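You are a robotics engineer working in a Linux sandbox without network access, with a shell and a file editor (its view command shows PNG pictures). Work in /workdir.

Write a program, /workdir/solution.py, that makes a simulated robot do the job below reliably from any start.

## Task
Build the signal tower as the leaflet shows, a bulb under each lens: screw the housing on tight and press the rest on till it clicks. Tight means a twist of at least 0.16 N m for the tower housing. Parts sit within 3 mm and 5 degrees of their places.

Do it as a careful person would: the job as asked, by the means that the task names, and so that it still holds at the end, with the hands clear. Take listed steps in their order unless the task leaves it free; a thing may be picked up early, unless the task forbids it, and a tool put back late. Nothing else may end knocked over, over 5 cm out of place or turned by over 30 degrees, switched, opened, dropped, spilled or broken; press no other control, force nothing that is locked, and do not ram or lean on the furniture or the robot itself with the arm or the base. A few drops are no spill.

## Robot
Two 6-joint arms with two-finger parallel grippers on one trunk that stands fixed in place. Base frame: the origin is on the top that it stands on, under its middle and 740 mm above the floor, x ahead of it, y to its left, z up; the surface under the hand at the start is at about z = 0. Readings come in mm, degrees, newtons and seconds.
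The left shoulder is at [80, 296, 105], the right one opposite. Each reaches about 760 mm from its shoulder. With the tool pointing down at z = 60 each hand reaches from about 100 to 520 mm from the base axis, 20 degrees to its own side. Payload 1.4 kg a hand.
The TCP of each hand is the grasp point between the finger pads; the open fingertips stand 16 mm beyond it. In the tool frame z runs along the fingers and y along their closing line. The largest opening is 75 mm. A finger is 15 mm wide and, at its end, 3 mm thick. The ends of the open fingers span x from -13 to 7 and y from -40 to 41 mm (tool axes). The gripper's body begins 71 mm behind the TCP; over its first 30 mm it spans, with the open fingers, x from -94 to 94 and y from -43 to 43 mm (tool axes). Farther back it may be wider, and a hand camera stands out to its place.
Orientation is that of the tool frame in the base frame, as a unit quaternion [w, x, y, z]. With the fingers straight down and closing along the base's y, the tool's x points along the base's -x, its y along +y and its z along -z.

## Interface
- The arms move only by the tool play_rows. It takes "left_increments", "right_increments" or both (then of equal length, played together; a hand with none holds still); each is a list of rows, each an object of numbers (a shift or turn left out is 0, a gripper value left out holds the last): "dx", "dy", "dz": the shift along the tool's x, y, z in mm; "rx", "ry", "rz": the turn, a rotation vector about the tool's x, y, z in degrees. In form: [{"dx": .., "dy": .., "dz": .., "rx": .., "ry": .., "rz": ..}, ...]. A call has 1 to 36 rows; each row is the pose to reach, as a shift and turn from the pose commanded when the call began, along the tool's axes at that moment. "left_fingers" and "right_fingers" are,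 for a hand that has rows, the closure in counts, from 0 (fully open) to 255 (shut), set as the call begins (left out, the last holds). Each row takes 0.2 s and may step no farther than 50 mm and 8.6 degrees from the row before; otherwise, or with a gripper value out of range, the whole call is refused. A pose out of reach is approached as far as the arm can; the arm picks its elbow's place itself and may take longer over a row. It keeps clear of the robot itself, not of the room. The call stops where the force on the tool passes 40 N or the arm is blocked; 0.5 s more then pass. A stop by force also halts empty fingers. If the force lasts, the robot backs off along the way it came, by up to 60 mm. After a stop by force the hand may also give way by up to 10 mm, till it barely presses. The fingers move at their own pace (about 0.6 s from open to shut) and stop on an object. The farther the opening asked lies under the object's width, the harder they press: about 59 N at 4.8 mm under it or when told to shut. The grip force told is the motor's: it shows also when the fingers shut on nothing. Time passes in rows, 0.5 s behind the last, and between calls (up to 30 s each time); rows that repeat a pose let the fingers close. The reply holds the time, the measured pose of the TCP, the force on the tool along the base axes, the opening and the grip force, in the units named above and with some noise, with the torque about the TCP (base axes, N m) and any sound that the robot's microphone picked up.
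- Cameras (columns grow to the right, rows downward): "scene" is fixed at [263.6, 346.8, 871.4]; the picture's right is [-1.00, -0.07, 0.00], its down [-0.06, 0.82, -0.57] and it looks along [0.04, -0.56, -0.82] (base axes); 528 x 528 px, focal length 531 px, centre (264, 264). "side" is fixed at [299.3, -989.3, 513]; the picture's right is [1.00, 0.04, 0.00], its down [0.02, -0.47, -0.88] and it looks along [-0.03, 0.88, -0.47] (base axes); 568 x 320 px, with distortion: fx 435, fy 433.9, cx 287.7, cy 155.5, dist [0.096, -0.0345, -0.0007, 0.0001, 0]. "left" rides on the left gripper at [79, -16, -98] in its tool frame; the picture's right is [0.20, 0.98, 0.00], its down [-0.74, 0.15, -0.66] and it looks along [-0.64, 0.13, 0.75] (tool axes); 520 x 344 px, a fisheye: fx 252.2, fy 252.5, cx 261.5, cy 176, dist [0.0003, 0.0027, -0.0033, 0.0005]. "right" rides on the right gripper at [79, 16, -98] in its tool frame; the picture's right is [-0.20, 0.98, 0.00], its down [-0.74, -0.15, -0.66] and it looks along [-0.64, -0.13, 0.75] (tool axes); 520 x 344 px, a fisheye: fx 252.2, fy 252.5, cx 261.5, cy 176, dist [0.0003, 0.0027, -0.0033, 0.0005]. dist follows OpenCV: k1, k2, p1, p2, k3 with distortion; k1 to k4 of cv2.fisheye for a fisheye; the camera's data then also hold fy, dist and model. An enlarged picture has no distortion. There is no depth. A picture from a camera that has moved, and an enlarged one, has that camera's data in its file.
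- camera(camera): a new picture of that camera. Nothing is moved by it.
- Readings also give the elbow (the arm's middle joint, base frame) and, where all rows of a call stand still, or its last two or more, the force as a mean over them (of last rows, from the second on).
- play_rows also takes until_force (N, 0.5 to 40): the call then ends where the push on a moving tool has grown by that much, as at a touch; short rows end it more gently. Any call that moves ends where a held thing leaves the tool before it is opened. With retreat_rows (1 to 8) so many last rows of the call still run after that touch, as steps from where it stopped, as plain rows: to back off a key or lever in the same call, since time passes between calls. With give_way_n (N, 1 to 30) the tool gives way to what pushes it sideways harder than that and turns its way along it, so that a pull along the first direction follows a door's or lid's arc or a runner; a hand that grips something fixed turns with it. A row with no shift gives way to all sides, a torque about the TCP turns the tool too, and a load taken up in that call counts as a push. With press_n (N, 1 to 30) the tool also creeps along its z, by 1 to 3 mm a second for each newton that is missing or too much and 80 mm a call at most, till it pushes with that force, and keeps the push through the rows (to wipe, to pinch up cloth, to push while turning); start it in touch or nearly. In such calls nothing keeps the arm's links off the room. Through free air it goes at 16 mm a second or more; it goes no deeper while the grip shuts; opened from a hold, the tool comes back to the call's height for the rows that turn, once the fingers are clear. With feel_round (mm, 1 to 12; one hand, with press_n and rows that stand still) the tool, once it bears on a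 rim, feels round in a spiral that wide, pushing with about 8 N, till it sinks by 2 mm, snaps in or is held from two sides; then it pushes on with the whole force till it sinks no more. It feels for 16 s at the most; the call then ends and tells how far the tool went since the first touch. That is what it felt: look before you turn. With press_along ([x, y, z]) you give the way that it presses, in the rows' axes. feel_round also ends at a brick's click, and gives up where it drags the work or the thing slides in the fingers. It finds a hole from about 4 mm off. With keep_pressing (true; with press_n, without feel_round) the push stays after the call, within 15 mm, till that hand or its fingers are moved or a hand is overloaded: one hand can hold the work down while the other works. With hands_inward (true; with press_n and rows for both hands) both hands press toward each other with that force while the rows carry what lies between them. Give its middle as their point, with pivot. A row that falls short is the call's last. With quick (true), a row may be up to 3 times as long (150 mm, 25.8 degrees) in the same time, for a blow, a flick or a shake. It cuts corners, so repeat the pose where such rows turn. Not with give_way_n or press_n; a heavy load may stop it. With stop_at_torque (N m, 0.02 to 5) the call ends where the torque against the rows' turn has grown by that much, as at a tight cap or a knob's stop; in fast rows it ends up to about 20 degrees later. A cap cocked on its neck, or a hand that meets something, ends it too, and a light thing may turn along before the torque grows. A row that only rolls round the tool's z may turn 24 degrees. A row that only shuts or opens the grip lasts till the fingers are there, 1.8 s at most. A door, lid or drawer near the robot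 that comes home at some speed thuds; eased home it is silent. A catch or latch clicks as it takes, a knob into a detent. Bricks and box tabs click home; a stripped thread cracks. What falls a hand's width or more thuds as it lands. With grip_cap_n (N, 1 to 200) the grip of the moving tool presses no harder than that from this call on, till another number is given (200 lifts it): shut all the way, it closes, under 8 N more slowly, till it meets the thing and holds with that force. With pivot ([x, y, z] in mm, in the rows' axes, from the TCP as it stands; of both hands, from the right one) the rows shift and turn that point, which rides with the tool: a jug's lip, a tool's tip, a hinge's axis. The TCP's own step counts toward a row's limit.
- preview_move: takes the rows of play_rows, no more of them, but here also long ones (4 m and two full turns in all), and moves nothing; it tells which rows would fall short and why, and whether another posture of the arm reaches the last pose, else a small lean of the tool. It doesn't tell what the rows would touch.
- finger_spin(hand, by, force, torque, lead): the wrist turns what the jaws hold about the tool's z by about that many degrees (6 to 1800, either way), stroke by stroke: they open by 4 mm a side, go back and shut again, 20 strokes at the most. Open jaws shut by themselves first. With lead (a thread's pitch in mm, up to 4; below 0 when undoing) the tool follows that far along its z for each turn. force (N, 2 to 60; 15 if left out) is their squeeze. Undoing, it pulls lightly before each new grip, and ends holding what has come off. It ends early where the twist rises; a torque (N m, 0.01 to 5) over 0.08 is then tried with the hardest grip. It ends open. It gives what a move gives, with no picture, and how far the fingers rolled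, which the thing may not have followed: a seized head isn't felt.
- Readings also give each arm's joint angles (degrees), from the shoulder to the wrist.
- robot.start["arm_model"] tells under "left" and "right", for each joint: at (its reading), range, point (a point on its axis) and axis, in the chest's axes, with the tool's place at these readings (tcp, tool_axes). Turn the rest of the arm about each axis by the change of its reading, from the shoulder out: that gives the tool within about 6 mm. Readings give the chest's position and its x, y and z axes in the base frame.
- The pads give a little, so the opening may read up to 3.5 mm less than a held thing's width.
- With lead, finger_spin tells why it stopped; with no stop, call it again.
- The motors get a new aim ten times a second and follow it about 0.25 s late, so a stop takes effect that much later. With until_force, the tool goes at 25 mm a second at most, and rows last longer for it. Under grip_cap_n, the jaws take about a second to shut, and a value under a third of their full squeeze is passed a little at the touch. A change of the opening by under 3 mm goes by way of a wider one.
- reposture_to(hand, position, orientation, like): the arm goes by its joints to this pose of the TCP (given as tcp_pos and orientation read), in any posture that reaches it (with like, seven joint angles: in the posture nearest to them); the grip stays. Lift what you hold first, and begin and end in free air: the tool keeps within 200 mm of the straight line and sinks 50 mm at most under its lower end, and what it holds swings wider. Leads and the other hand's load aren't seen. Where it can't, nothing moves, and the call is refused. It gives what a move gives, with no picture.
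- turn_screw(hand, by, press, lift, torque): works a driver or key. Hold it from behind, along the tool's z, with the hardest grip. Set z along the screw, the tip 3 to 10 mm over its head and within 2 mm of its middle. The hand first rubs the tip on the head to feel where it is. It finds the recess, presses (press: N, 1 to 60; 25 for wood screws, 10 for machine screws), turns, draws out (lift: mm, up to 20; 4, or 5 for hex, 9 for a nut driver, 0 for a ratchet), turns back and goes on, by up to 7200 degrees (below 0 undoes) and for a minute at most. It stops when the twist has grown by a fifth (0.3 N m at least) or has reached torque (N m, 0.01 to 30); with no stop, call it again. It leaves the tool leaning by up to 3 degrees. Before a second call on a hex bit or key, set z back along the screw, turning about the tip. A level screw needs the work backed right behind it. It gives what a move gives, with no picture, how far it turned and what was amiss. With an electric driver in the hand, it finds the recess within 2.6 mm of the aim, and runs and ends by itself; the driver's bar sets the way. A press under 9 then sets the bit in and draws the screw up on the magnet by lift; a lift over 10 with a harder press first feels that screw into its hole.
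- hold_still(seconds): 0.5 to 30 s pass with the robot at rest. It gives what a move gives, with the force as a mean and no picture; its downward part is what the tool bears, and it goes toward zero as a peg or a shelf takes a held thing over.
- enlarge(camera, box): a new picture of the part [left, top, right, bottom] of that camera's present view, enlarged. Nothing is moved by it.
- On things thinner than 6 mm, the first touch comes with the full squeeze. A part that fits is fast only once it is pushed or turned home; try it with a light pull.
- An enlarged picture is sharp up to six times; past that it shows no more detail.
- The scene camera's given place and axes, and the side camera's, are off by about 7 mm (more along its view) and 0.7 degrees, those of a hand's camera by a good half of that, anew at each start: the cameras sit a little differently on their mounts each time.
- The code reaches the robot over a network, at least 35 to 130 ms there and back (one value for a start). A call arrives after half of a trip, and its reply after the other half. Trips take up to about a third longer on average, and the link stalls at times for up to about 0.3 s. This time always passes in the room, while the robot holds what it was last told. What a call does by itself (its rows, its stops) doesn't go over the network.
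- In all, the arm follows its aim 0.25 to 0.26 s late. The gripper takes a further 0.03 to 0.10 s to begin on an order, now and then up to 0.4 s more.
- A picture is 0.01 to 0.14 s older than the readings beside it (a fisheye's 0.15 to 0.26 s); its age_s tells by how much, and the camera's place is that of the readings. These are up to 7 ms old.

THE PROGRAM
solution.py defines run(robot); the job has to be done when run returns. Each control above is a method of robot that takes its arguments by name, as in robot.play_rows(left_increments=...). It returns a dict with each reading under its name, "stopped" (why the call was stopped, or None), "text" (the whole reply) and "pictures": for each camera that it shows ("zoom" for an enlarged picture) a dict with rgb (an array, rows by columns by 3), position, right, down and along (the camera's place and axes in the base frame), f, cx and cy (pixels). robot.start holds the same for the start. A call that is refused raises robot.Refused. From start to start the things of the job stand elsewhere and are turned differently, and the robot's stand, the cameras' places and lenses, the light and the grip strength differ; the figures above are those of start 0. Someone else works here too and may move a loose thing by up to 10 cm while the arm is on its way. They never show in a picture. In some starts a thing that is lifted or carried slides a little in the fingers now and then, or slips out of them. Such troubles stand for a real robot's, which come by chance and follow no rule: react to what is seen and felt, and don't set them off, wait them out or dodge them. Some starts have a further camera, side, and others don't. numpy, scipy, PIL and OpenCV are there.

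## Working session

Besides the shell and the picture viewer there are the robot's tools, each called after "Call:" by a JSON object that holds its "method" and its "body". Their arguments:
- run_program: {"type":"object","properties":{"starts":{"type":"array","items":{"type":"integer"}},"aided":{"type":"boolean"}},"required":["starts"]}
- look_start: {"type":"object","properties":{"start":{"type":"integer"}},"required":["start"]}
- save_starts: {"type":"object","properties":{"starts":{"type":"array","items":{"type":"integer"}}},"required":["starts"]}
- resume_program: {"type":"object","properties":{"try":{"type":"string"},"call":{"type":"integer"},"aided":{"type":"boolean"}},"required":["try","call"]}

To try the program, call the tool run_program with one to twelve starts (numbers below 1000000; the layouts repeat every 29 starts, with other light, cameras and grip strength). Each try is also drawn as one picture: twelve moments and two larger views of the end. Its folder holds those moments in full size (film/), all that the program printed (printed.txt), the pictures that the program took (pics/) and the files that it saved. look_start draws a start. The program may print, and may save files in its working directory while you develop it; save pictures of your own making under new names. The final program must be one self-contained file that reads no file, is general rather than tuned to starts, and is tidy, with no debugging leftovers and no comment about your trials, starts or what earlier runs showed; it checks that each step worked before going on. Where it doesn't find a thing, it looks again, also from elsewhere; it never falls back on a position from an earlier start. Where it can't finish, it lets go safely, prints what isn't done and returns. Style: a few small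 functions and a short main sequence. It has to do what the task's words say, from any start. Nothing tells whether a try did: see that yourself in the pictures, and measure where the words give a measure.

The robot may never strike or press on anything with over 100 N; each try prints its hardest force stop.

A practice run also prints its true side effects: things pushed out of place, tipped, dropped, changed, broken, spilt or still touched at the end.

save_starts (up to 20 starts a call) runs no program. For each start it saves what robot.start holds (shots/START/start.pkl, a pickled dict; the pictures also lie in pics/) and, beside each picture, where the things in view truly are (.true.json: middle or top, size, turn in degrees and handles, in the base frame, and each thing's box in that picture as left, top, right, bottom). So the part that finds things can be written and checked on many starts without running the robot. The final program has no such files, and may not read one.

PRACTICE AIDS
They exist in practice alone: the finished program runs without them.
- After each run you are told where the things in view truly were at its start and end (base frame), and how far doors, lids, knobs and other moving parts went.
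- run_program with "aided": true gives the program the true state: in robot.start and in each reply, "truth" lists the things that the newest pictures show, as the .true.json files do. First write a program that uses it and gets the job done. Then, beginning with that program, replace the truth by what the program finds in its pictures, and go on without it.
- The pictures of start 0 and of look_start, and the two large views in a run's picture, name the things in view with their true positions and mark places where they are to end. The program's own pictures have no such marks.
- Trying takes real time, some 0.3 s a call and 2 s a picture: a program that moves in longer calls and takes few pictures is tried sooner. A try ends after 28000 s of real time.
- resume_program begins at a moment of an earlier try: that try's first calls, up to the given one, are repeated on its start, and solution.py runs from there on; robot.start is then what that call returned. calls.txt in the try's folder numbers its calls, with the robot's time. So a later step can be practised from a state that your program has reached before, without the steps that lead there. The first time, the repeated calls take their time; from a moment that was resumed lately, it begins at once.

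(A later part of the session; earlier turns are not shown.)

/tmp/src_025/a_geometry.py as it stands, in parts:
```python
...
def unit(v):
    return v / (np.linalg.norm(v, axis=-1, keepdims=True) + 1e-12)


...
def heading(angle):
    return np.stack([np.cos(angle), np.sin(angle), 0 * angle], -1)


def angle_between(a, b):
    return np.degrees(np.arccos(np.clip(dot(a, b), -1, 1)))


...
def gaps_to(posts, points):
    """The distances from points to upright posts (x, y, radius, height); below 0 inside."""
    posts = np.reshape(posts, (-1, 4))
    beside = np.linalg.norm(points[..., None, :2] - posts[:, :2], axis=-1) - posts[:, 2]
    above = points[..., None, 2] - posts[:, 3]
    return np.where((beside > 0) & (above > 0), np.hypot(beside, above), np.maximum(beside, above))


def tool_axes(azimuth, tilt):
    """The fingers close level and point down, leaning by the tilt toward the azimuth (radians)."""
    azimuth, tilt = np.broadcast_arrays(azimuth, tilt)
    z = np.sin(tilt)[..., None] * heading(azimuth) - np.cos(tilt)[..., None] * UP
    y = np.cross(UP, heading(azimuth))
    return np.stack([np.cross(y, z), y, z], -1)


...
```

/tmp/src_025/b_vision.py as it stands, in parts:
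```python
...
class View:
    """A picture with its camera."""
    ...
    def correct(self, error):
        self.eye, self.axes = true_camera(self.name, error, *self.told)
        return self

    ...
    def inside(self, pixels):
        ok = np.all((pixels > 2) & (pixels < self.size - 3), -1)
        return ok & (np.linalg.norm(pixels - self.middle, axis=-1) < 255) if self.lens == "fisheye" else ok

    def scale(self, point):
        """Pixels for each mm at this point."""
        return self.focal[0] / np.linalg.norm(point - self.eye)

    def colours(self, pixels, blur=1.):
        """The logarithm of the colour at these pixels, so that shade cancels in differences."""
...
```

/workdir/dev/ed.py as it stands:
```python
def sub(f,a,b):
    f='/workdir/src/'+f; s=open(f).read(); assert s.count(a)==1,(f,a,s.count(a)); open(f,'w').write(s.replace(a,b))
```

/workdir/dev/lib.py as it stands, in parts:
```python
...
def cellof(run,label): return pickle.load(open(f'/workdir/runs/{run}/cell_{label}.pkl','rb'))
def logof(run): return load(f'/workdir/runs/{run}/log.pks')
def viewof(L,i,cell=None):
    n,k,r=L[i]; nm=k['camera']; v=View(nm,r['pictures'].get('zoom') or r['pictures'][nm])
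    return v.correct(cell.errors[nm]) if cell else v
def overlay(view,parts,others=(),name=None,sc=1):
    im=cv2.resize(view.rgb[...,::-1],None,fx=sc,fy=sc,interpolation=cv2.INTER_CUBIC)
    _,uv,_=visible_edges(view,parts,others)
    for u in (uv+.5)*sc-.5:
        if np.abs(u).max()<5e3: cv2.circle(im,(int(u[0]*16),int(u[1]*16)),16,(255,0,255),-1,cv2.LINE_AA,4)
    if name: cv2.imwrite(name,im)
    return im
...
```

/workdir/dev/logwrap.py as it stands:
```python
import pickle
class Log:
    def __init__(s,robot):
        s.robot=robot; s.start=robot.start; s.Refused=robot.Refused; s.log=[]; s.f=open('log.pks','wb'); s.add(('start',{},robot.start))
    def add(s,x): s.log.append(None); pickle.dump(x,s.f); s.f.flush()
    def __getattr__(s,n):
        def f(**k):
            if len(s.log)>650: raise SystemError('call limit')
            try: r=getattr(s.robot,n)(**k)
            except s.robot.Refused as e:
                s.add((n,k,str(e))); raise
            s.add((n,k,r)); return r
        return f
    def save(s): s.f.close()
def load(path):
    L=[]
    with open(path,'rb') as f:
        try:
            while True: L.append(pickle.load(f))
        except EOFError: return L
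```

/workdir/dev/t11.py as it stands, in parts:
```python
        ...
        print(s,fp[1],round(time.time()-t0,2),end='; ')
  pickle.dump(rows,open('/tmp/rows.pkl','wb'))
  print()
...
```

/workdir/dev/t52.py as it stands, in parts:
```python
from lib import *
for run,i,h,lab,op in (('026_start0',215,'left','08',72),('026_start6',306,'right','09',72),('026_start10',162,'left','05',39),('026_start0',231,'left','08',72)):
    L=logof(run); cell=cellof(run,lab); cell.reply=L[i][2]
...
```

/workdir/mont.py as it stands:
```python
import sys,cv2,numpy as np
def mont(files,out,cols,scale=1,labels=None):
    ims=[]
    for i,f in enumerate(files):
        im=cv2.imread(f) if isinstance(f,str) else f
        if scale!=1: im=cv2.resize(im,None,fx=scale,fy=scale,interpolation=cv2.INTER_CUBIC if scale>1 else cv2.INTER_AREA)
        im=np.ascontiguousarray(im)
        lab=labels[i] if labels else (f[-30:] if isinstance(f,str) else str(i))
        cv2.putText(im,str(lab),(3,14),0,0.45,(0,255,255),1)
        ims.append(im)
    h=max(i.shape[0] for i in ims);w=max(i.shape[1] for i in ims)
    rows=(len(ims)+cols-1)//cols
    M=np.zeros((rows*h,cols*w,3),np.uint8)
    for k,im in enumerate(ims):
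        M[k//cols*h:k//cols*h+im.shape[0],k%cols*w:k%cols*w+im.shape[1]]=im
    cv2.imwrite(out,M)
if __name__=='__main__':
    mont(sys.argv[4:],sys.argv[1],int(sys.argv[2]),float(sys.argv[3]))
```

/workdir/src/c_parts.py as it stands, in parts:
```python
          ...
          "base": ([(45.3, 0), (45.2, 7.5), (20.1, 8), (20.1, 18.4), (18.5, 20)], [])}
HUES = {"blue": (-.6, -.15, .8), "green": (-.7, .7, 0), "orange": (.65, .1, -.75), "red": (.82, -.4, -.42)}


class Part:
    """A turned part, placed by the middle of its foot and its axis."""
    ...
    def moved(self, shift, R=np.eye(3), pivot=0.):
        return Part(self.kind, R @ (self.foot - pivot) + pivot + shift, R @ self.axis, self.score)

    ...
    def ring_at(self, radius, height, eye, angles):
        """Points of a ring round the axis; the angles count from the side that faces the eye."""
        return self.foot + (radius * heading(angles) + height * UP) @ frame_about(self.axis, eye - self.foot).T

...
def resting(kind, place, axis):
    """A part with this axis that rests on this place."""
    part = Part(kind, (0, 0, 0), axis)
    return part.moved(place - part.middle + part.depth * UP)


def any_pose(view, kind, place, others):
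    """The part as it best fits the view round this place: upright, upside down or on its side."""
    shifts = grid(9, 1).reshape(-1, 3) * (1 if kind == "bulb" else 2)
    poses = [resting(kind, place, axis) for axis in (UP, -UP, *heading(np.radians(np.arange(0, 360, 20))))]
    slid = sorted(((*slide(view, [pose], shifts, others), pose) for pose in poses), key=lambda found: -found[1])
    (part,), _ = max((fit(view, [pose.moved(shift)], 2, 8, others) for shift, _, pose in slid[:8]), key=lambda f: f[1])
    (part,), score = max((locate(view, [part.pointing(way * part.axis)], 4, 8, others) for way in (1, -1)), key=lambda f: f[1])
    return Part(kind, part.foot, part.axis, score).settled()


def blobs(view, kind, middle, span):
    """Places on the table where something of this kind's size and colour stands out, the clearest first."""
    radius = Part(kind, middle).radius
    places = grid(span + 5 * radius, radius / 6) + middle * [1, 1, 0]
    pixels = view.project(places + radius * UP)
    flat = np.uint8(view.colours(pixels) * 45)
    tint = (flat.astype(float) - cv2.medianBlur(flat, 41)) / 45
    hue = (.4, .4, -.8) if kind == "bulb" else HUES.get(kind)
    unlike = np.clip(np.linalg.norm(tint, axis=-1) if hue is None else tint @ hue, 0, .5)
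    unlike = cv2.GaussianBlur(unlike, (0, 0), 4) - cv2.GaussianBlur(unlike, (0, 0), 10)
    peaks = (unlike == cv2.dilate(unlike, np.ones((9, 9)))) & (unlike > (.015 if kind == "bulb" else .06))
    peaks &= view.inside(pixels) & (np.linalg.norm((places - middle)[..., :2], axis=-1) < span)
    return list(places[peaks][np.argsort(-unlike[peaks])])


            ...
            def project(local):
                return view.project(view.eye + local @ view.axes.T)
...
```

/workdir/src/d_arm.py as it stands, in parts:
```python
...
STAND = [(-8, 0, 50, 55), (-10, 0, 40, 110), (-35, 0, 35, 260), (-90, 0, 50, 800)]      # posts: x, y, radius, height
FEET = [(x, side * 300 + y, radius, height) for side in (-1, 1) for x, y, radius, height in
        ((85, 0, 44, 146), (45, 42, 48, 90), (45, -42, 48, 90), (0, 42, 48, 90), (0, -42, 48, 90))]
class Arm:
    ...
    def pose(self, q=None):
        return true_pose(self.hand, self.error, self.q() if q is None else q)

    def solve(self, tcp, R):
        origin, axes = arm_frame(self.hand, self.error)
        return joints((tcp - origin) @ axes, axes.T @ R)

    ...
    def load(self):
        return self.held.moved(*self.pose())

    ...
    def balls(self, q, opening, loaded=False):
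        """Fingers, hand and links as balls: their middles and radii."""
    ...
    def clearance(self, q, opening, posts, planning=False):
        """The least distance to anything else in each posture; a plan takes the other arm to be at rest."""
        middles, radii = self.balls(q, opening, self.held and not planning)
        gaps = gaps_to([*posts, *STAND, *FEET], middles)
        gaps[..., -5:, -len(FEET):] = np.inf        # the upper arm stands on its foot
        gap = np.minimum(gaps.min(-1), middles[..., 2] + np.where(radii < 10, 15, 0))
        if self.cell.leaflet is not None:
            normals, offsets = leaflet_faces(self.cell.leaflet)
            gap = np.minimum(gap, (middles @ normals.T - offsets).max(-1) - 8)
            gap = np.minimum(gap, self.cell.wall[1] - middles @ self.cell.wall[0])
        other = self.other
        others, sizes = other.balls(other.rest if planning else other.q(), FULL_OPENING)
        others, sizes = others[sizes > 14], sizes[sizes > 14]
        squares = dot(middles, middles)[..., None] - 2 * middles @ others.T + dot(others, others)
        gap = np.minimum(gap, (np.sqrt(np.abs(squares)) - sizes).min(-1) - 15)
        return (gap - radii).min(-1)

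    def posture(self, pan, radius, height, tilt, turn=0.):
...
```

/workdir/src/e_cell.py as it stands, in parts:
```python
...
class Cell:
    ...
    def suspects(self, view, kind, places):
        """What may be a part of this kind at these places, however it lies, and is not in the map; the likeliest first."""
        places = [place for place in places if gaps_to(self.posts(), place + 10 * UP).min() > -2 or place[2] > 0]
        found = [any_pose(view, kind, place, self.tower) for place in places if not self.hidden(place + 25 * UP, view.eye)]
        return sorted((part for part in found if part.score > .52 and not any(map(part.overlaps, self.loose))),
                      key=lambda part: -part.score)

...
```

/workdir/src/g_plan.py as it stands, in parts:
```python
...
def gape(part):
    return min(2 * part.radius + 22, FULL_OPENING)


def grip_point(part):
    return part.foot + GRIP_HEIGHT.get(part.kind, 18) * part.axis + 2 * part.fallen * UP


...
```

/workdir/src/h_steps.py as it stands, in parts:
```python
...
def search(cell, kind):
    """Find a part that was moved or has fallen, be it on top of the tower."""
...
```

```bash
cd /workdir/dev; ls -d ../runs/024*; cat > t53.py <<'E'
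from lib import *
import re
D=pickle.load(open(glob.glob('/workdir/runs/024*/prev.pkl')[0],'rb')); print(len(D))
from collections import Counter
print(Counter(re.sub(r'[-\d.]+','N',d[-1])[:110] for d in D).most_common(8))
cell=cellof('026_start0','00'); cell.errors={k:0*v for k,v in cell.errors.items()}; cell.leaflet=None
rows=[]
for kind,x,y,hand,tilt,az,q,c,n,t in D:
    arm=[a for a in cell.arms if a.hand==hand][0]; part=Part(kind,(x,y,0))
    R=tool_axes(az,tilt); Q=arm.solve(grip_point(part)-R@TIP+np.array([45,30,15,0])[:,None]*UP,R)
    bad=[int(a) for a in re.findall(r'row (\d+): the arm would meet',t)]
    m,r=arm.balls(Q,gape(part)); g=gaps_to(FEET,m)-r[:,None]; g[:,-5:]=99
    gs=(gaps_to(STAND,m)-r[:,None]).min()
    own=(np.linalg.norm(m[:,:27,None]-m[:,None,-5:],axis=-1)-r[:27,None]-r[-5:]).min()
    k=np.unravel_index(g.argmin(),g.shape)
    rows.append((kind,x,y,hand,round(np.degrees(tilt)),round(np.degrees(az)),round(g.min()),int(k[1]),int(k[2]),round(gs),round(own),n,bad,'short' in t))
pickle.dump(rows,open('/tmp/rows.pkl','wb'))
for lo in range(-10,45,5):
    S=[r for r in rows if lo<=r[6]<lo+5 and r[9]>15]
    print(lo,len(S),sum(any(b>r[11]-4 for b in r[12]) for r in S),sum(r[13] for r in S))
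print(D[5][-1][:600])
E
python3 t53.py
```

```text
../runs/024_start2
958
[('every row is in reach', 202), ("left hand would fall short: row N, N, N, N, N (row N: the arm would meet the robot's body; short by N mm and N", 119), ("left hand would fall short: row N, N, N, N (row N: the arm would meet the robot's body; short by N mm and N de", 104), ("left hand would fall short: row N, N, N (row N: the arm would meet the robot's body; short by N mm and N degre", 66), ("left hand would fall short: row N (row N: the arm would meet the robot's body; short by N mm and N degrees; no", 55), ("left hand would fall short: row N, N, N, N, N, N (row N: the arm would meet the robot's body; short by N mm an", 44), ("left hand would fall short: row N, N (row N: the arm would meet the robot's body; short by N mm and N degrees;", 38), ('left hand would fall short: row N, N, N, N, N, N, N, N, N, N, N, N, N, N, N, N, N (row N: the arm would meet t', 36)]
-10 69 57 66
-5 39 29 32
0 38 24 26
5 25 7 7
10 17 2 5
15 10 1 1
20 23 3 6
25 5 0 0
30 6 0 0
35 2 2 2
40 0 0 0
every row is in reach
```

```bash
cd /workdir/dev; cat > t53.py <<'E'
from lib import *
import re
D=pickle.load(open(glob.glob('/workdir/runs/024*/prev.pkl')[0],'rb'))
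cell=cellof('026_start0','00'); cell.errors={k:0*v for k,v in cell.errors.items()}; cell.leaflet=None
S=[]
for kind,x,y,hand,tilt,az,q,c,n,t in D:
    arm=[a for a in cell.arms if a.hand==hand][0]; part=Part(kind,(x,y,0))
    R=tool_axes(az,tilt); Q=arm.solve(grip_point(part)-R@TIP+np.array([45,30,15,0])[:,None]*UP,R)
    m=re.search(r'short: row ([\d, ]+) \(row \d+: ([^;]*);',t)
    bad=[int(a) for a in m.group(1).split(',')] if m else []
    if t.startswith('REF') or (m and ('body' not in m.group(2) or bad[0]<n-3)): continue
    for j,qq in enumerate(Q):
        row=n-3+j
        if bad and row>bad[0]: break
        mm,r=arm.balls(qq,gape(part)); S.append((row in bad,mm,r,hand,kind,x,y))
for run,i,h,lab,op in (('026_start0',215,'left','08',72),('026_start6',306,'right','09',72),('026_start10',162,'left','05',39),('026_start0',231,'left','08',72)):
    L=logof(run); c=cellof(run,lab); c.reply=L[i][2]; c.errors={k:0*v for k,v in c.errors.items()}
    arm=[a for a in c.arms if a.hand==h][0]; tcp,R=arm.pose(); mm,r=arm.balls(arm.solve(tcp-4*UP,R),op); S.append((True,mm,r,h,run,0,0))
pickle.dump(S,open('/tmp/S.pkl','wb'))
y=np.array([s[0] for s in S]); M=np.array([s[1] for s in S]); r=S[0][2]; print(len(y),y.sum())
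g=gaps_to(FEET,M)-r[:,None]; g[:,-5:]=99; gs=(gaps_to(STAND,M)-r[:,None]).min((1,2))
own=(np.linalg.norm(M[:,:25,None]-M[:,None,-5:],axis=-1)-r[:25,None]-r[-5:]).min((1,2))
gm=g.min((1,2))
for lo in range(-15,45,5): k=(gm>=lo)&(gm<lo+5)&(gs>10); print(lo,k.sum(),y[k].sum())
for i in np.flatnonzero(y&(gm>8)):
    b,p=np.unravel_index(g[i].argmin(),g[i].shape); print(S[i][3:],round(gm[i]),'ball',b,M[i,b].round(),'post',p%5,'stand',round(gs[i]),'own',round(own[i]))
print('free but near'); 
for i in np.flatnonzero(~y&(gm<8))[::4]:
    b,p=np.unravel_index(g[i].argmin(),g[i].shape); print(S[i][3:],round(gm[i]),'ball',b,M[i,b].round(),'post',p%5,'stand',round(gs[i]),'own',round(own[i]))
E
python3 t53.py | cut -c1-130 | head -110
```

```text
1492 302
-15 37 27
-10 89 49
-5 84 38
0 129 34
5 101 14
10 113 17
15 73 6
20 135 6
25 54 1
30 64 0
35 29 0
40 16 0
('left', 'bulb', 149, 346) 21 ball 16 [117. 317. 187.] post 0 stand 229 own -5
('left', 'bulb', 149, 346) 20 ball 9 [152. 323.  74.] post 0 stand 194 own -7
('left', 'bulb', 149, 346) 27 ball 16 [ 95. 309. 193.] post 0 stand 190 own -11
('left', 'bulb', 149, 346) 12 ball 13 [154. 310. 117.] post 0 stand 166 own -12
('left', 'bulb', 121, 408) 9 ball 16 [ 67. 371. 148.] post 0 stand 204 own 9
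('left', 'bulb', 121, 408) 9 ball 5 [ 82. 402.  70.] post 1 stand 189 own 59
('left', 'bulb', 121, 408) 10 ball 16 [ 47. 364. 135.] post 0 stand 157 own 12
('left', 'bulb', 121, 408) 14 ball 16 [ 93. 326. 180.] post 0 stand 152 own -6
('left', 'bulb', 121, 408) 8 ball 16 [ 29. 357. 118.] post 1 stand 111 own 20
('left', 'bulb', 169, 275) 12 ball 16 [110. 303. 178.] post 0 stand 230 own -6
('left', 'bulb', 169, 275) 12 ball 16 [104. 281. 178.] post 0 stand 228 own -10
('left', 'bulb', 169, 275) 14 ball 16 [ 94. 317. 180.] post 0 stand 234 own -7
('left', 'red', 146, 224) 22 ball 16 [123. 260. 187.] post 0 stand 108 own 10
('left', 'red', 146, 224) 12 ball 16 [119. 283. 178.] post 0 stand 117 own 5
('left', 'red', 146, 224) 12 ball 16 [100. 271. 178.] post 0 stand 138 own -8
('left', 'red', 146, 224) 12 ball 16 [ 87. 252. 178.] post 0 stand 160 own -4
('left', 'red', 146, 224) 14 ball 16 [ 89. 289. 180.] post 0 stand 146 own -13
('left', 'red', 146, 224) 14 ball 16 [ 71. 266. 180.] post 0 stand 166 own -10
('right', 'red', 146, 224) 18 ball 6 [ 99. 201. 100.] post 2 stand 95 own 248
('left', 'buzzer', 156, 263) 16 ball 16 [115. 276. 182.] post 0 stand 194 own -5
('left', 'buzzer', 156, 263) 22 ball 16 [ 97. 291. 188.] post 0 stand 198 own -9
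('left', 'buzzer', 156, 263) 22 ball 16 [ 91. 269. 188.] post 0 stand 205 own -5
('left', 'buzzer', 156, 263) 9 ball 16 [ 99. 328. 175.] post 0 stand 180 own 1
('left', 'housing', 149, 225) 12 ball 16 [103. 272. 178.] post 0 stand 141 own -7
('left', 'housing', 149, 225) 12 ball 16 [ 90. 253. 178.] post 0 stand 162 own -4
('left', 'housing', 149, 225) 14 ball 16 [ 92. 290. 180.] post 0 stand 149 own -11
('left', 'housing', 149, 225) 14 ball 16 [ 74. 267. 180.] post 0 stand 168 own -10
('left', 'cap', 10, 123) 49 ball 5 [ 62. 149.  72.] post 2 stand -6 own 103
('left', 'cap', 10, 123) 42 ball 5 [ 55. 154.  60.] post 2 stand -7 own 110
('left', 'cap', 10, 123) 54 ball 5 [ 58. 145. 106.] post 2 stand -9 own 91
('left', 'cap', 10, 123) 20 ball 13 [ 47. 176.  47.] post 2 stand 19 own 85
('left', 'cap', 10, 123) 13 ball 13 [ 26. 185.  47.] post 2 stand 25 own 71
('right', 'cap', 10, 123) 52 ball 15 [ 50. 153. 125.] post 2 stand 3 own 217
('right', 'cap', 10, 123) 34 ball 15 [ 38. 165. 110.] post 2 stand -4 own 226
('left', 'buzzer', 93, 42) 99 ball 32 [ 65. 180. 303.] post 0 stand -11 own 80
('left', 'buzzer', 93, 42) 99 ball 32 [ 78. 172. 298.] post 0 stand 2 own 91
('left', 'buzzer', 93, 42) 99 ball 32 [ 65. 211. 316.] post 0 stand -10 own 90
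('left', 'buzzer', 93, 42) 99 ball 32 [ 73. 206. 314.] post 0 stand 2 own 95
('left', 'buzzer', 93, 42) 99 ball 32 [ 70. 266. 326.] post 0 stand -5 own 156
('left', 'buzzer', 93, 42) 99 ball 32 [ 65. 283. 327.] post 0 stand -1 own 146
('left', 'buzzer', 93, 42) 99 ball 32 [ 59. 270. 327.] post 0 stand -3 own 147
('left', 'buzzer', 93, 42) 94 ball 16 [ 92. 128. 160.] post 2 stand -7 own 90
('left', 'buzzer', 93, 42) 77 ball 16 [ 62. 123. 130.] post 2 stand 0 own 94
('left', 'buzzer', 93, 42) 99 ball 32 [ 62. 278. 327.] post 0 stand -19 own 147
('left', 'buzzer', 93, 42) 99 ball 32 [ 62. 274. 327.] post 0 stand -14 own 136
('left', 'buzzer', 93, 42) 99 ball 32 [ 61. 286. 327.] post 0 stand 2 own 101
('left', 'buzzer', 93, 42) 63 ball 16 [ 95. 147. 128.] post 2 stand -10 own 84
('left', 'buzzer', 93, 42) 53 ball 16 [ 59. 141. 113.] post 2 stand 2 own 88
('left', 'buzzer', 93, 42) 71 ball 16 [ 27. 124. 113.] post 2 stand 0 own 109
('left', 'buzzer', 93, 42) 39 ball 16 [ 98. 165.  90.] post 2 stand -10 own 89
('left', 'buzzer', 93, 42) 51 ball 16 [ 18. 140.  90.] post 4 stand -3 own 113
('left', 'buzzer', 93, 42) 83 ball 16 [-11. 108. 105.] post 4 stand 4 own 144
('left', 'buzzer', 93, 42) 99 ball 32 [ 55. 264. 326.] post 0 stand -28 own 150
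('left', 'buzzer', 93, 42) 17 ball 16 [ 53. 174.  60.] post 2 stand 4 own 101
('left', 'buzzer', 93, 42) 39 ball 16 [ 11. 152.  60.] post 4 stand -5 own 122
('left', 'buzzer', 93, 42) 74 ball 16 [-22. 117.  90.] post 4 stand -2 own 141
('left', 'buzzer', 93, 42) 99 ball 32 [ 60. 303. 326.] post 0 stand -13 own 149
('left', 'buzzer', 93, 42) 24 ball 16 [102. 186.  58.] post 2 stand 27 own 102
('left', 'buzzer', 93, 42) 10 ball 16 [ 52. 181.  58.] post 2 stand 15 own 98
('left', 'buzzer', 93, 42) 32 ball 16 [  7. 158.  28.] post 4 stand -4 own 97
('right', 'buzzer', 93, 42) 52 ball 15 [ 51. 143.  61.] post 2 stand -6 own 142
('right', 'buzzer', 93, 42) 58 ball 24 [ 55. 161. 172.] post 2 stand -2 own 139
('right', 'buzzer', 93, 42) 57 ball 15 [ 56. 138.  77.] post 2 stand -7 own 163
('right', 'buzzer', 93, 42) 99 ball 32 [  82. -193.  308.] post 0 stand -3 own 203
('right', 'buzzer', 93, 42) 85 ball 7 [122. 132.  92.] post 2 stand -2 own 189
('right', 'buzzer', 93, 42) 69 ball 15 [ 96. 136.  77.] post 2 stand 0 own 156
('right', 'buzzer', 93, 42) 65 ball 15 [ 64. 132.  92.] post 2 stand -5 own 178
('right', 'buzzer', 93, 42) 95 ball 19 [ 64.  91. 116.] post 2 stand 0 own 150
('right', 'buzzer', 93, 42) 74 ball 15 [ 73. 124.  90.] post 2 stand -4 own 192
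('right', 'buzzer', 93, 42) 93 ball 15 [ 47. 112. 135.] post 2 stand 1 own 197
('right', 'buzzer', 93, 42) 99 ball 32 [  65. -212.  316.] post 0 stand -19 own 197
('right', 'buzzer', 93, 42) 98 ball 7 [ 52. 100. 117.] post 2 stand 6 own 149
('right', 'buzzer', 93, 42) 99 ball 32 [  66. -246.  324.] post 0 stand -3 own 149
('right', 'buzzer', 93, 42) 91 ball 15 [ 63. 106. 102.] post 2 stand -14 own 200
('right', 'buzzer', 93, 42) 99 ball 32 [  58. -268.  326.] post 0 stand -25 own 196
('right', 'buzzer', 93, 42) 99 ball 32 [  60. -276.  327.] post 0 stand -1 own 181
('right', 'buzzer', 93, 42) 99 ball 32 [  60. -296.  326.] post 0 stand -2 own 150
('right', 'buzzer', 93, 42) 99 ball 32 [  62. -287.  327.] post 0 stand 2 own 151
('right', 'buzzer', 93, 42) 99 ball 32 [  61. -320.  323.] post 0 stand -1 own 171
('right', 'buzzer', 93, 42) 93 ball 16 [ 52. -97.  74.] post 1 stand -7 own 157
('right', 'buzzer', 93, 42) 98 ball 16 [ 102. -102.   44.] post 1 stand 0 own 157
('left', 'red', 31, 112) 20 ball 6 [ 67. 178.  57.] post 2 stand 35 own 85
('left', 'red', 31, 112) 76 ball 0 [ 63. 132.  63.] post 2 stand -9 own 87
('left', 'red', 31, 112) 75 ball 1 [ 67. 129.  59.] post 2 stand -11 own 87
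('left', 'red', 31, 112) 50 ball 16 [-26. 177. 150.] post 4 stand -13 own 83
('left', 'red', 31, 112) 18 ball 16 [-35. 194. 118.] post 4 stand -12 own 86
('left', 'red', 31, 112) 10 ball 16 [ 78. 226. 125.] post 0 stand 28 own 30
('left', 'red', 31, 112) 17 ball 16 [ 36. 235. 140.] post 0 stand 22 own 21
('right', 'red', 31, 112) 32 ball 15 [ 71. 170. 107.] post 2 stand -12 own 197
('right', 'red', 31, 112) 62 ball 15 [ 75. 149. 131.] post 2 stand -5 own 201
('right', 'red', 31, 112) 84 ball 15 [ 79. 127. 135.] post 2 stand -12 own 205
('right', 'red', 31, 112) 74 ball 12 [ 67. 130.  90.] post 2 stand 1 own 214
('right', 'red', 31, 112) 49 ball 15 [ 59. 154. 120.] post 2 stand -5 own 221
('right', '026_start6', 0, 0) 9 ball 7 [ 92. 235. 156.] post 0 stand 104 own 249
('left', '026_start10', 0, 0) 18 ball 16 [ 29. 361. 129.] post 0 stand 112 own 19
free but near
('left', 'bulb', 149, 346) 6 ball 16 [129. 308. 172.] post 0 stand 234 own 1
```

```bash
cd /workdir/dev; cat t48.py; cat > t54.py <<'E'
from lib import *
L=logof('026_start4'); cell=cellof('026_start4','03'); cell.reply=L[159][2]; v=viewof(L,160,cell)
cell.loose=[p for p in cell.loose if np.linalg.norm(p.foot-[248,-318,0])>10]
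place=np.array([217.8,-222.25,0])
ims=[]
for pl in [place]+blobs(v,'bulb',place,35):
    p=any_pose(v,'bulb',pl,cell.tower); print(pl,p.middle,p.axis,p.score); ims.append(overlay(v,[p]))
cv2.imwrite('/workdir/v/a.png',np.hstack(ims))
E
python3 t54.py
```

```text
from lib import *
D=pickle.load(open('drops.pkl','rb'))
L=logof('023_start4'); D.append(dict(run='023_start4',label='04',kind='green',t=dict(centre=[376,-154,25],yaw=-88,tilt=166),pics=[(i,'camera','right',L[i][2]['pictures']['right']) for i in (172,174)]))
ims=[]
for d in D:
    cell=cellof(d['run'],d['label']); c=np.array(d['t']['centre'],float); print(d['run'],d['kind'],d['t']['centre'],d['t']['yaw'])
    for k,n,cam,pic in d['pics'][-6:]:
        v=View(cam,pic).correct(cell.errors[cam]); t0=time.time()
        if not v.inside(v.project(c)): continue
        B=blobs(v,d['kind'],c+[20,-30,0],200); t1=time.time()
        e=np.linalg.norm((B-c)[:,:2],axis=1) if len(B) else np.array([999]); j=e.argmin()
        if e[j]>25: print('   ',k,n,cam,'no blob',len(B)); continue
        p=any_pose(v,d['kind'],B[j],cell.tower)
        print('   ',k,n,cam,f'scale {v.scale(c):.1f} blob {j}/{len(B)} err {e[j]:.0f}',(p.middle-c).round(),'yaw',round(np.degrees(np.arctan2(p.axis[1],p.axis[0]))),'tilt',round(angle_between(p.axis,UP)),round(p.score,2),'flip',round(locate(v,[Part(p.kind,p.foot+p.axis*p.height,-p.axis)],3,5)[1],2),f'{t1-t0:.1f} {time.time()-t1:.1f}s')
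[ 217.8  -222.25    0.  ] [ 215.96 -225.58   20.6 ] [ 0.03 -0.08 -1.  ] 0.46649012
[ 220.6  -240.45    0.  ] [ 219.9  -241.29   12.66] [0. 0. 1.] 0.5107417
[ 241.6  -199.85    0.  ] [ 234.13 -187.02    8.69] [-0.75  0.66 -0.02] 0.34409076
```

View /workdir/v/a.png

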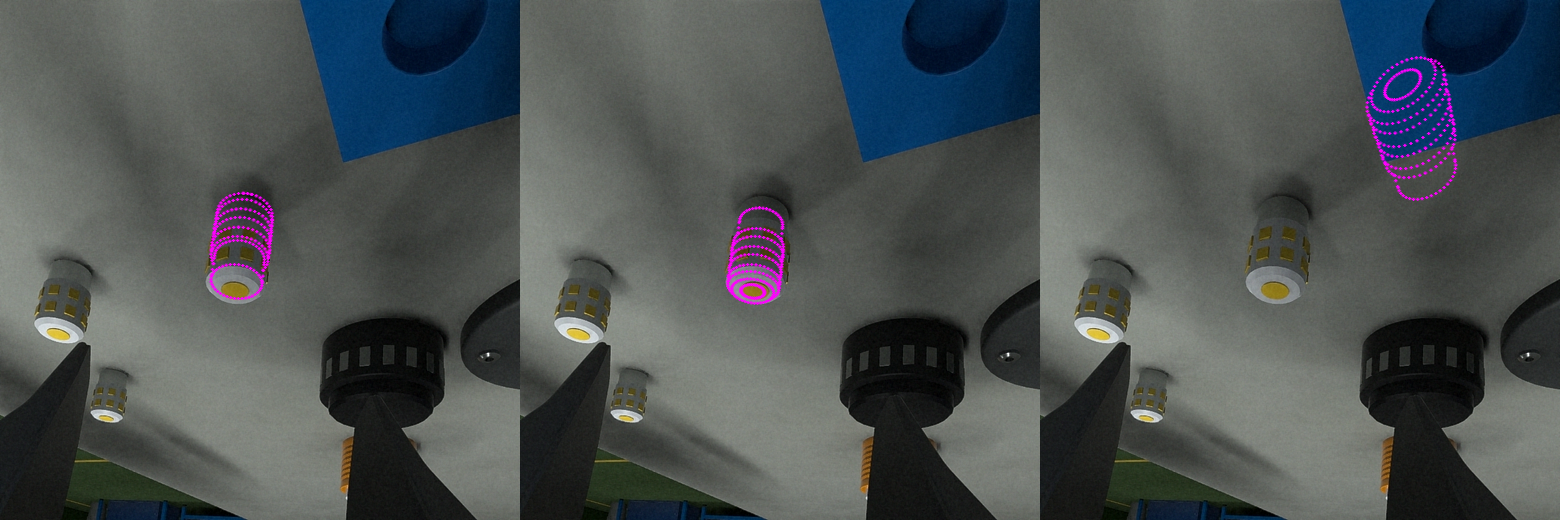

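```bash
cd /workdir/dev; python3 - <<'E'
from ed import sub
sub('c_parts.py','''    poses = [resting(kind, place, axis) for axis in (UP, -UP, *heading(np.radians(np.arange(0, 360, 20))))]
''','''    ray = view.eye - place
    places = place + unit(ray) * (np.array([[-14], [0], [14]]) if np.linalg.norm(ray) < 250 else [[0]])
    poses = [resting(kind, at, axis) for axis in (UP, -UP, *heading(np.radians(np.arange(0, 360, 20)))) for at in places]
''')
sub('c_parts.py','''[pose.moved(shift)], 2, 8, others)''','''[pose.moved(shift)], 3, 8, others)''')
sub('c_parts.py','''"red": (.82, -.4, -.42)}
''','''"red": (.82, -.4, -.42)}
MARKS = {**HUES, "bulb": (.4, .4, -.8)}     # a bulb shows by its yellow diodes
''')
sub('c_parts.py','''    hue = (.4, .4, -.8) if kind == "bulb" else HUES.get(kind)
    unlike = np.clip(np.linalg.norm(tint, axis=-1) if hue is None else tint @ hue, 0, .5)
''','''    unlike = np.clip(tint @ MARKS[kind] if kind in MARKS else np.linalg.norm(tint, axis=-1), 0, .5)
''')
sub('c_parts.py','''def blobs(view''','''def has_colour(view, part):
    """Whether the part's flank has the colour of its kind, however it lies."""
    facing = part.ring_at(part.radius, part.height * .55, view.eye, np.linspace(-1, 1, 24))
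    around = part.middle * [1, 1, 0] + (part.radius + 20) * heading(np.arange(25) / 4)
    tint = view.colours(view.project(facing), .5) - np.median(view.colours(view.project(around)), 0)
    if part.kind in MARKS:
        return np.percentile(tint @ MARKS[part.kind], 70) > .15
    return np.ptp(np.median(tint, 0)) < .25 and (part.kind != "buzzer" or np.median(tint) < -.3)


def blobs(view''')
sub('e_cell.py','''        return sorted((part for part in found if part.score > .52 and not any(map(part.overlaps, self.loose))),
                      key=lambda part: -part.score)''','''        found = [part for part in found if part.score > .52 and has_colour(view, part)]
        return sorted((part for part in found if not any(map(part.overlaps, self.loose))), key=lambda part: -part.score)''')
sub('d_arm.py','''        gaps = gaps_to([*posts, *STAND, *FEET], middles)
        gaps[..., -5:, -len(FEET):] = np.inf        # the upper arm stands on its foot
        gap = np.minimum(gaps.min(-1), middles[..., 2] + np.where(radii < 10, 15, 0))
''','''        gap = np.minimum(gaps_to([*posts, *STAND], middles).min(-1), middles[..., 2] + np.where(radii < 10, 15, 0))
''')
sub('d_arm.py','''        return (gap - radii).min(-1)
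''','''        hand, upper_arm = middles[..., :-13, :], middles[..., None, -5:, :]
        own = np.minimum(gaps_to(FEET, hand).min(-1), np.linalg.norm(hand[..., None, :] - upper_arm, axis=-1).min(-1) - 30)
        own = np.interp(own - radii[:-13], (-99, 2, 19, 999), (-99, 2, 4, 984))     # the robot wants 15 mm more from itself
        return np.minimum((gap - radii).min(-1), own.min(-1))
''')
E
python3 t54.py; cat > t55.py <<'E'
from lib import *
D=pickle.load(open('drops.pkl','rb'))
L=logof('023_start4'); D.append(dict(run='023_start4',label='04',kind='green',t=dict(centre=[376,-154,25],yaw=-88,tilt=166),pics=[(i,'camera','right',L[i][2]['pictures']['right']) for i in (172,174)]))
for d in D:
    cell=cellof(d['run'],d['label']); c=np.array(d['t']['centre'],float); print(d['run'],d['kind'],d['t']['centre'],d['t']['yaw'])
    for k,n,cam,pic in d['pics'][-6:]:
        v=View(cam,pic).correct(cell.errors[cam]); t0=time.time()
        if not v.inside(v.project(c)): continue
        B=blobs(v,d['kind'],c+[20,-30,0],200); t1=time.time()
        e=np.linalg.norm((B-c)[:,:2],axis=1) if len(B) else np.array([999]); j=e.argmin()
        if e[j]>25: print('   ',k,n,cam,'no blob',len(B)); continue
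        p=any_pose(v,d['kind'],B[j],cell.tower)
        print('   ',k,n,cam,f'scale {v.scale(c):.1f} blob {j}/{len(B)} err {e[j]:.0f}',(p.middle-c).round(),'yaw',round(np.degrees(np.arctan2(p.axis[1],p.axis[0]))),'tilt',round(angle_between(p.axis,UP)),round(p.score,2),has_colour(v,p),f'{time.time()-t1:.1f}s')
E
timeout 550 python3 t55.py
```

```text
[ 217.8  -222.25    0.  ] [ 214.76 -222.74   24.65] [0. 0. 1.] 0.6426221
[ 220.6  -240.45    0.  ] [ 214.71 -222.61   24.71] [0. 0. 1.] 0.65227807
[ 241.6  -199.85    0.  ] [ 234.27 -187.37    8.19] [-0.75  0.66 -0.01] 0.33622143
025_start2 bulb [321.0, 370.0, 9.0] 157.0
    232 camera left scale 0.9 blob 1/9 err 4 [ 1.  3. -3.] yaw -104 tilt 106 0.65 True 0.9s
    234 camera left scale 0.8 blob 0/5 err 6 [ 5. -0. -7.] yaw -106 tilt 97 0.6 True 0.9s
    236 enlarge scene no blob 10
    237 enlarge scene no blob 13
    239 enlarge left scale 3.6 blob 0/5 err 4 [ 1. -1. -1.] yaw -113 tilt 89 0.68 True 1.7s
    241 enlarge left scale 3.3 blob 2/3 err 3 [ 0. -0. -0.] yaw -113 tilt 88 0.65 True 1.7s
025_start2 bulb [47.0, 165.0, 9.0] -41.0
    280 camera right no blob 3
    285 enlarge scene scale 0.6 blob 7/12 err 9 [-1. 10.  3.] yaw 0 tilt 0 0.57 False 0.7s
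    286 enlarge scene scale 1.6 blob 4/10 err 5 [-2.  2. -0.] yaw 45 tilt 84 0.54 True 0.6s
    288 enlarge right scale 3.3 blob 0/2 err 11 [ -8.  13. -10.] yaw 59 tilt 91 0.45 True 1.4s
025_start12 bulb [158.0, -466.0, 9.0] -124.0
    227 camera right scale 1.0 blob 1/2 err 3 [  5.  -6. -10.] yaw 148 tilt 97 0.71 True 0.9s
    229 camera right scale 0.9 blob 2/5 err 2 [ 3. -6. -6.] yaw 146 tilt 98 0.68 True 0.8s
    231 enlarge scene no blob 7
    232 enlarge scene scale 1.6 blob 11/12 err 25 [23. 18. -1.] yaw 35 tilt 88 0.56 False 0.7s
    234 enlarge right scale 3.6 blob 0/1 err 2 [ 3. -4. -1.] yaw 146 tilt 89 0.59 True 1.5s
    236 enlarge right scale 3.3 blob 0/2 err 5 [ 3. -2. -1.] yaw 145 tilt 89 0.65 True 1.7s
025_start12 bulb [339.0, 124.0, 9.0] -99.0
    254 camera left scale 0.8 blob 6/13 err 2 [-2.  1.  1.] yaw 169 tilt 89 0.66 False 0.8s
    256 camera left scale 0.8 blob 5/11 err 6 [-10.   9.   6.] yaw 0 tilt 0 0.56 False 0.8s
    258 enlarge scene scale 0.5 blob 7/10 err 14 [-3.  0.  1.] yaw 171 tilt 95 0.68 False 0.7s
    259 enlarge scene scale 1.6 blob 6/13 err 1 [ 3. -1. -5.] yaw 171 tilt 90 0.7 True 0.8s
    261 enlarge left scale 3.5 blob 0/3 err 1 [-0.  1.  0.] yaw 171 tilt 88 0.69 True 1.4s
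    263 enlarge left scale 3.3 blob 4/6 err 5 [-2. -0. -0.] yaw 171 tilt 89 0.7 True 1.2s
025_start12 bulb [353.0, 27.0, 9.0] 39.0
    279 camera left scale 0.7 blob 6/13 err 5 [-2.  0.  0.] yaw 127 tilt 92 0.67 False 0.6s
    281 camera left scale 0.7 blob 4/12 err 8 [ 4. -2. -2.] yaw 129 tilt 93 0.72 False 0.6s
    283 enlarge scene scale 0.5 blob 9/10 err 8 [-13.   3.   6.] yaw 121 tilt 9 0.67 False 0.5s
    284 enlarge scene scale 1.6 blob 5/18 err 1 [ 0. -1. -1.] yaw 130 tilt 89 0.68 True 0.6s
    286 enlarge left scale 3.5 blob 0/1 err 1 [-0. -0. -0.] yaw 129 tilt 89 0.68 True 1.5s
    288 enlarge left scale 3.3 blob 2/6 err 7 [-2. -0.  0.] yaw 129 tilt 89 0.73 True 1.1s
025_start14 bulb [546.0, 325.0, 9.0] -83.0
    179 camera left scale 0.6 blob 5/17 err 14 [-20.  -0.   4.] yaw 0 tilt 0 0.69 False 0.7s
    181 camera left scale 0.6 blob 6/14 err 11 [-18.   2.   5.] yaw 164 tilt 11 0.72 False 0.7s
    183 enlarge scene scale 0.6 blob 6/13 err 8 [-1.  8.  6.] yaw 0 tilt 0 0.58 False 0.6s
    184 enlarge scene scale 1.6 blob 4/18 err 2 [ 4.  0. -1.] yaw -170 tilt 93 0.58 True 0.6s
    186 enlarge left scale 3.3 blob 2/9 err 9 [3. 1. 0.] yaw -175 tilt 89 0.7 True 1.5s
025_start14 bulb [564.0, 217.0, 9.0] -105.0
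    249 camera left scale 0.5 blob 4/7 err 11 [19. -1.  0.] yaw -179 tilt 96 0.61 False 0.8s
    251 camera left scale 0.5 blob 2/6 err 13 [-17.   6.   4.] yaw 168 tilt 9 0.69 False 0.6s
    253 enlarge scene scale 0.6 blob 7/14 err 7 [2. 6. 4.] yaw -81 tilt 174 0.65 False 0.7s
    254 enlarge scene scale 1.6 blob 4/14 err 2 [ 4. -0.  1.] yaw 165 tilt 89 0.54 True 0.6s
    256 enlarge left scale 3.3 blob 2/6 err 9 [-4. -2.  4.] yaw 158 tilt 88 0.56 True 1.1s
025_start17 green [294.0, 561.0, 21.0] -143.0
    55 camera left scale 0.8 blob 0/1 err 11 [-2. -1.  1.] yaw 104 tilt 179 0.69 True 0.8s
    57 camera left scale 0.8 blob 2/3 err 19 [-7. -6.  5.] yaw 126 tilt 88 0.57 False 0.9s
    59 enlarge scene scale 0.6 blob 0/1 err 5 [ 1. -2.  2.] yaw -137 tilt 179 0.95 True 1.0s
    60 enlarge scene scale 1.6 blob 0/1 err 7 [ -5.  -6. -12.] yaw 174 tilt 180 0.92 True 0.7s
    62 enlarge left scale 3.6 blob 0/1 err 6 [-0. -1.  0.] yaw 73 tilt 179 0.82 True 1.2s
    64 enlarge left scale 3.4 blob 0/1 err 22 [-1. -1. -1.] yaw 119 tilt 180 0.86 True 1.3s
025_start17 bulb [314.0, 471.0, 9.0] -60.0
    178 camera left scale 0.8 blob 5/9 err 3 [-2. -3.  1.] yaw -145 tilt 87 0.59 False 0.7s
    180 camera left scale 0.8 blob 4/7 err 14 [-6. -3.  0.] yaw 7 tilt 171 0.65 True 0.7s
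    182 enlarge scene scale 0.6 blob 2/8 err 10 [-1. -3. -2.] yaw -153 tilt 91 0.66 False 0.9s
    183 enlarge scene scale 1.6 blob 2/7 err 9 [-1. -3. -3.] yaw -146 tilt 93 0.62 True 0.9s
    185 enlarge left scale 3.5 blob 0/2 err 2 [-1. -2.  0.] yaw -149 tilt 89 0.65 True 1.8s
    187 enlarge left scale 3.3 blob 4/9 err 6 [-1. -2. -1.] yaw -150 tilt 89 0.66 True 1.8s
023_start4 green [376, -154, 25] -88
    172 camera right scale 0.8 blob 1/4 err 17 [-6. -1.  1.] yaw 99 tilt 87 0.57 True 1.4s
    174 camera right scale 0.7 blob 0/3 err 16 [11.  1. -3.] yaw 18 tilt 92 0.67 True 1.4s
```

```bash
cd /workdir/runs; for d in 02[356]_start*; do [ -f $d/out.txt ] && awk -v d=$d '/^  stroke/{s+=$2; l=l" "$2substr($3,1,1)} /^  gap/{g=$0} END{gsub(/np.float32/,"",g); if(s) print d,s,l,g}' $d/out.txt; done
```

```text
023_start0 719  180F 179F 179F 178T 3T   gap [(0.7795984), (0.77840614)]
023_start1 720  180F 180F 180F 174T 6T 0T 0T   gap [(0.7593143), (0.7482269)]
023_start10 717  180F 179F 179F 177T 2T   gap [(0.7844182), (0.78144234)]
023_start11 717  110F 110F 109F 109F 110F 110F 57T 2T   gap [(0.7636703), (0.7401047)]
023_start3 714  180F 179F 179F 175T 1T   gap [(0.814119), (0.78644294)]
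023_start4 715  179F 179F 180F 174T 3T   gap [(0.82418823), (0.81143665)]
023_start6 716  180F 180F 180F 174T 2T   gap [(0.841041), (0.83773696)]
023_start7 719  179F 179F 178F 176T 3T 2T 2T   gap [(0.7765473), (0.7616677)]
026_start0 716  179F 180F 178F 177T 2T   gap [(0.77731866), (0.7934755)]
026_start10 717  179F 180F 179F 177T 2T   gap [(0.8056589), (0.76853454)]
026_start4 717  180F 180F 179F 176T 2T   gap [(0.8286493), (0.8251408)]
026_start6 717  180F 179F 179F 175T 4T   gap [(0.8345341), (0.82253265)]
```

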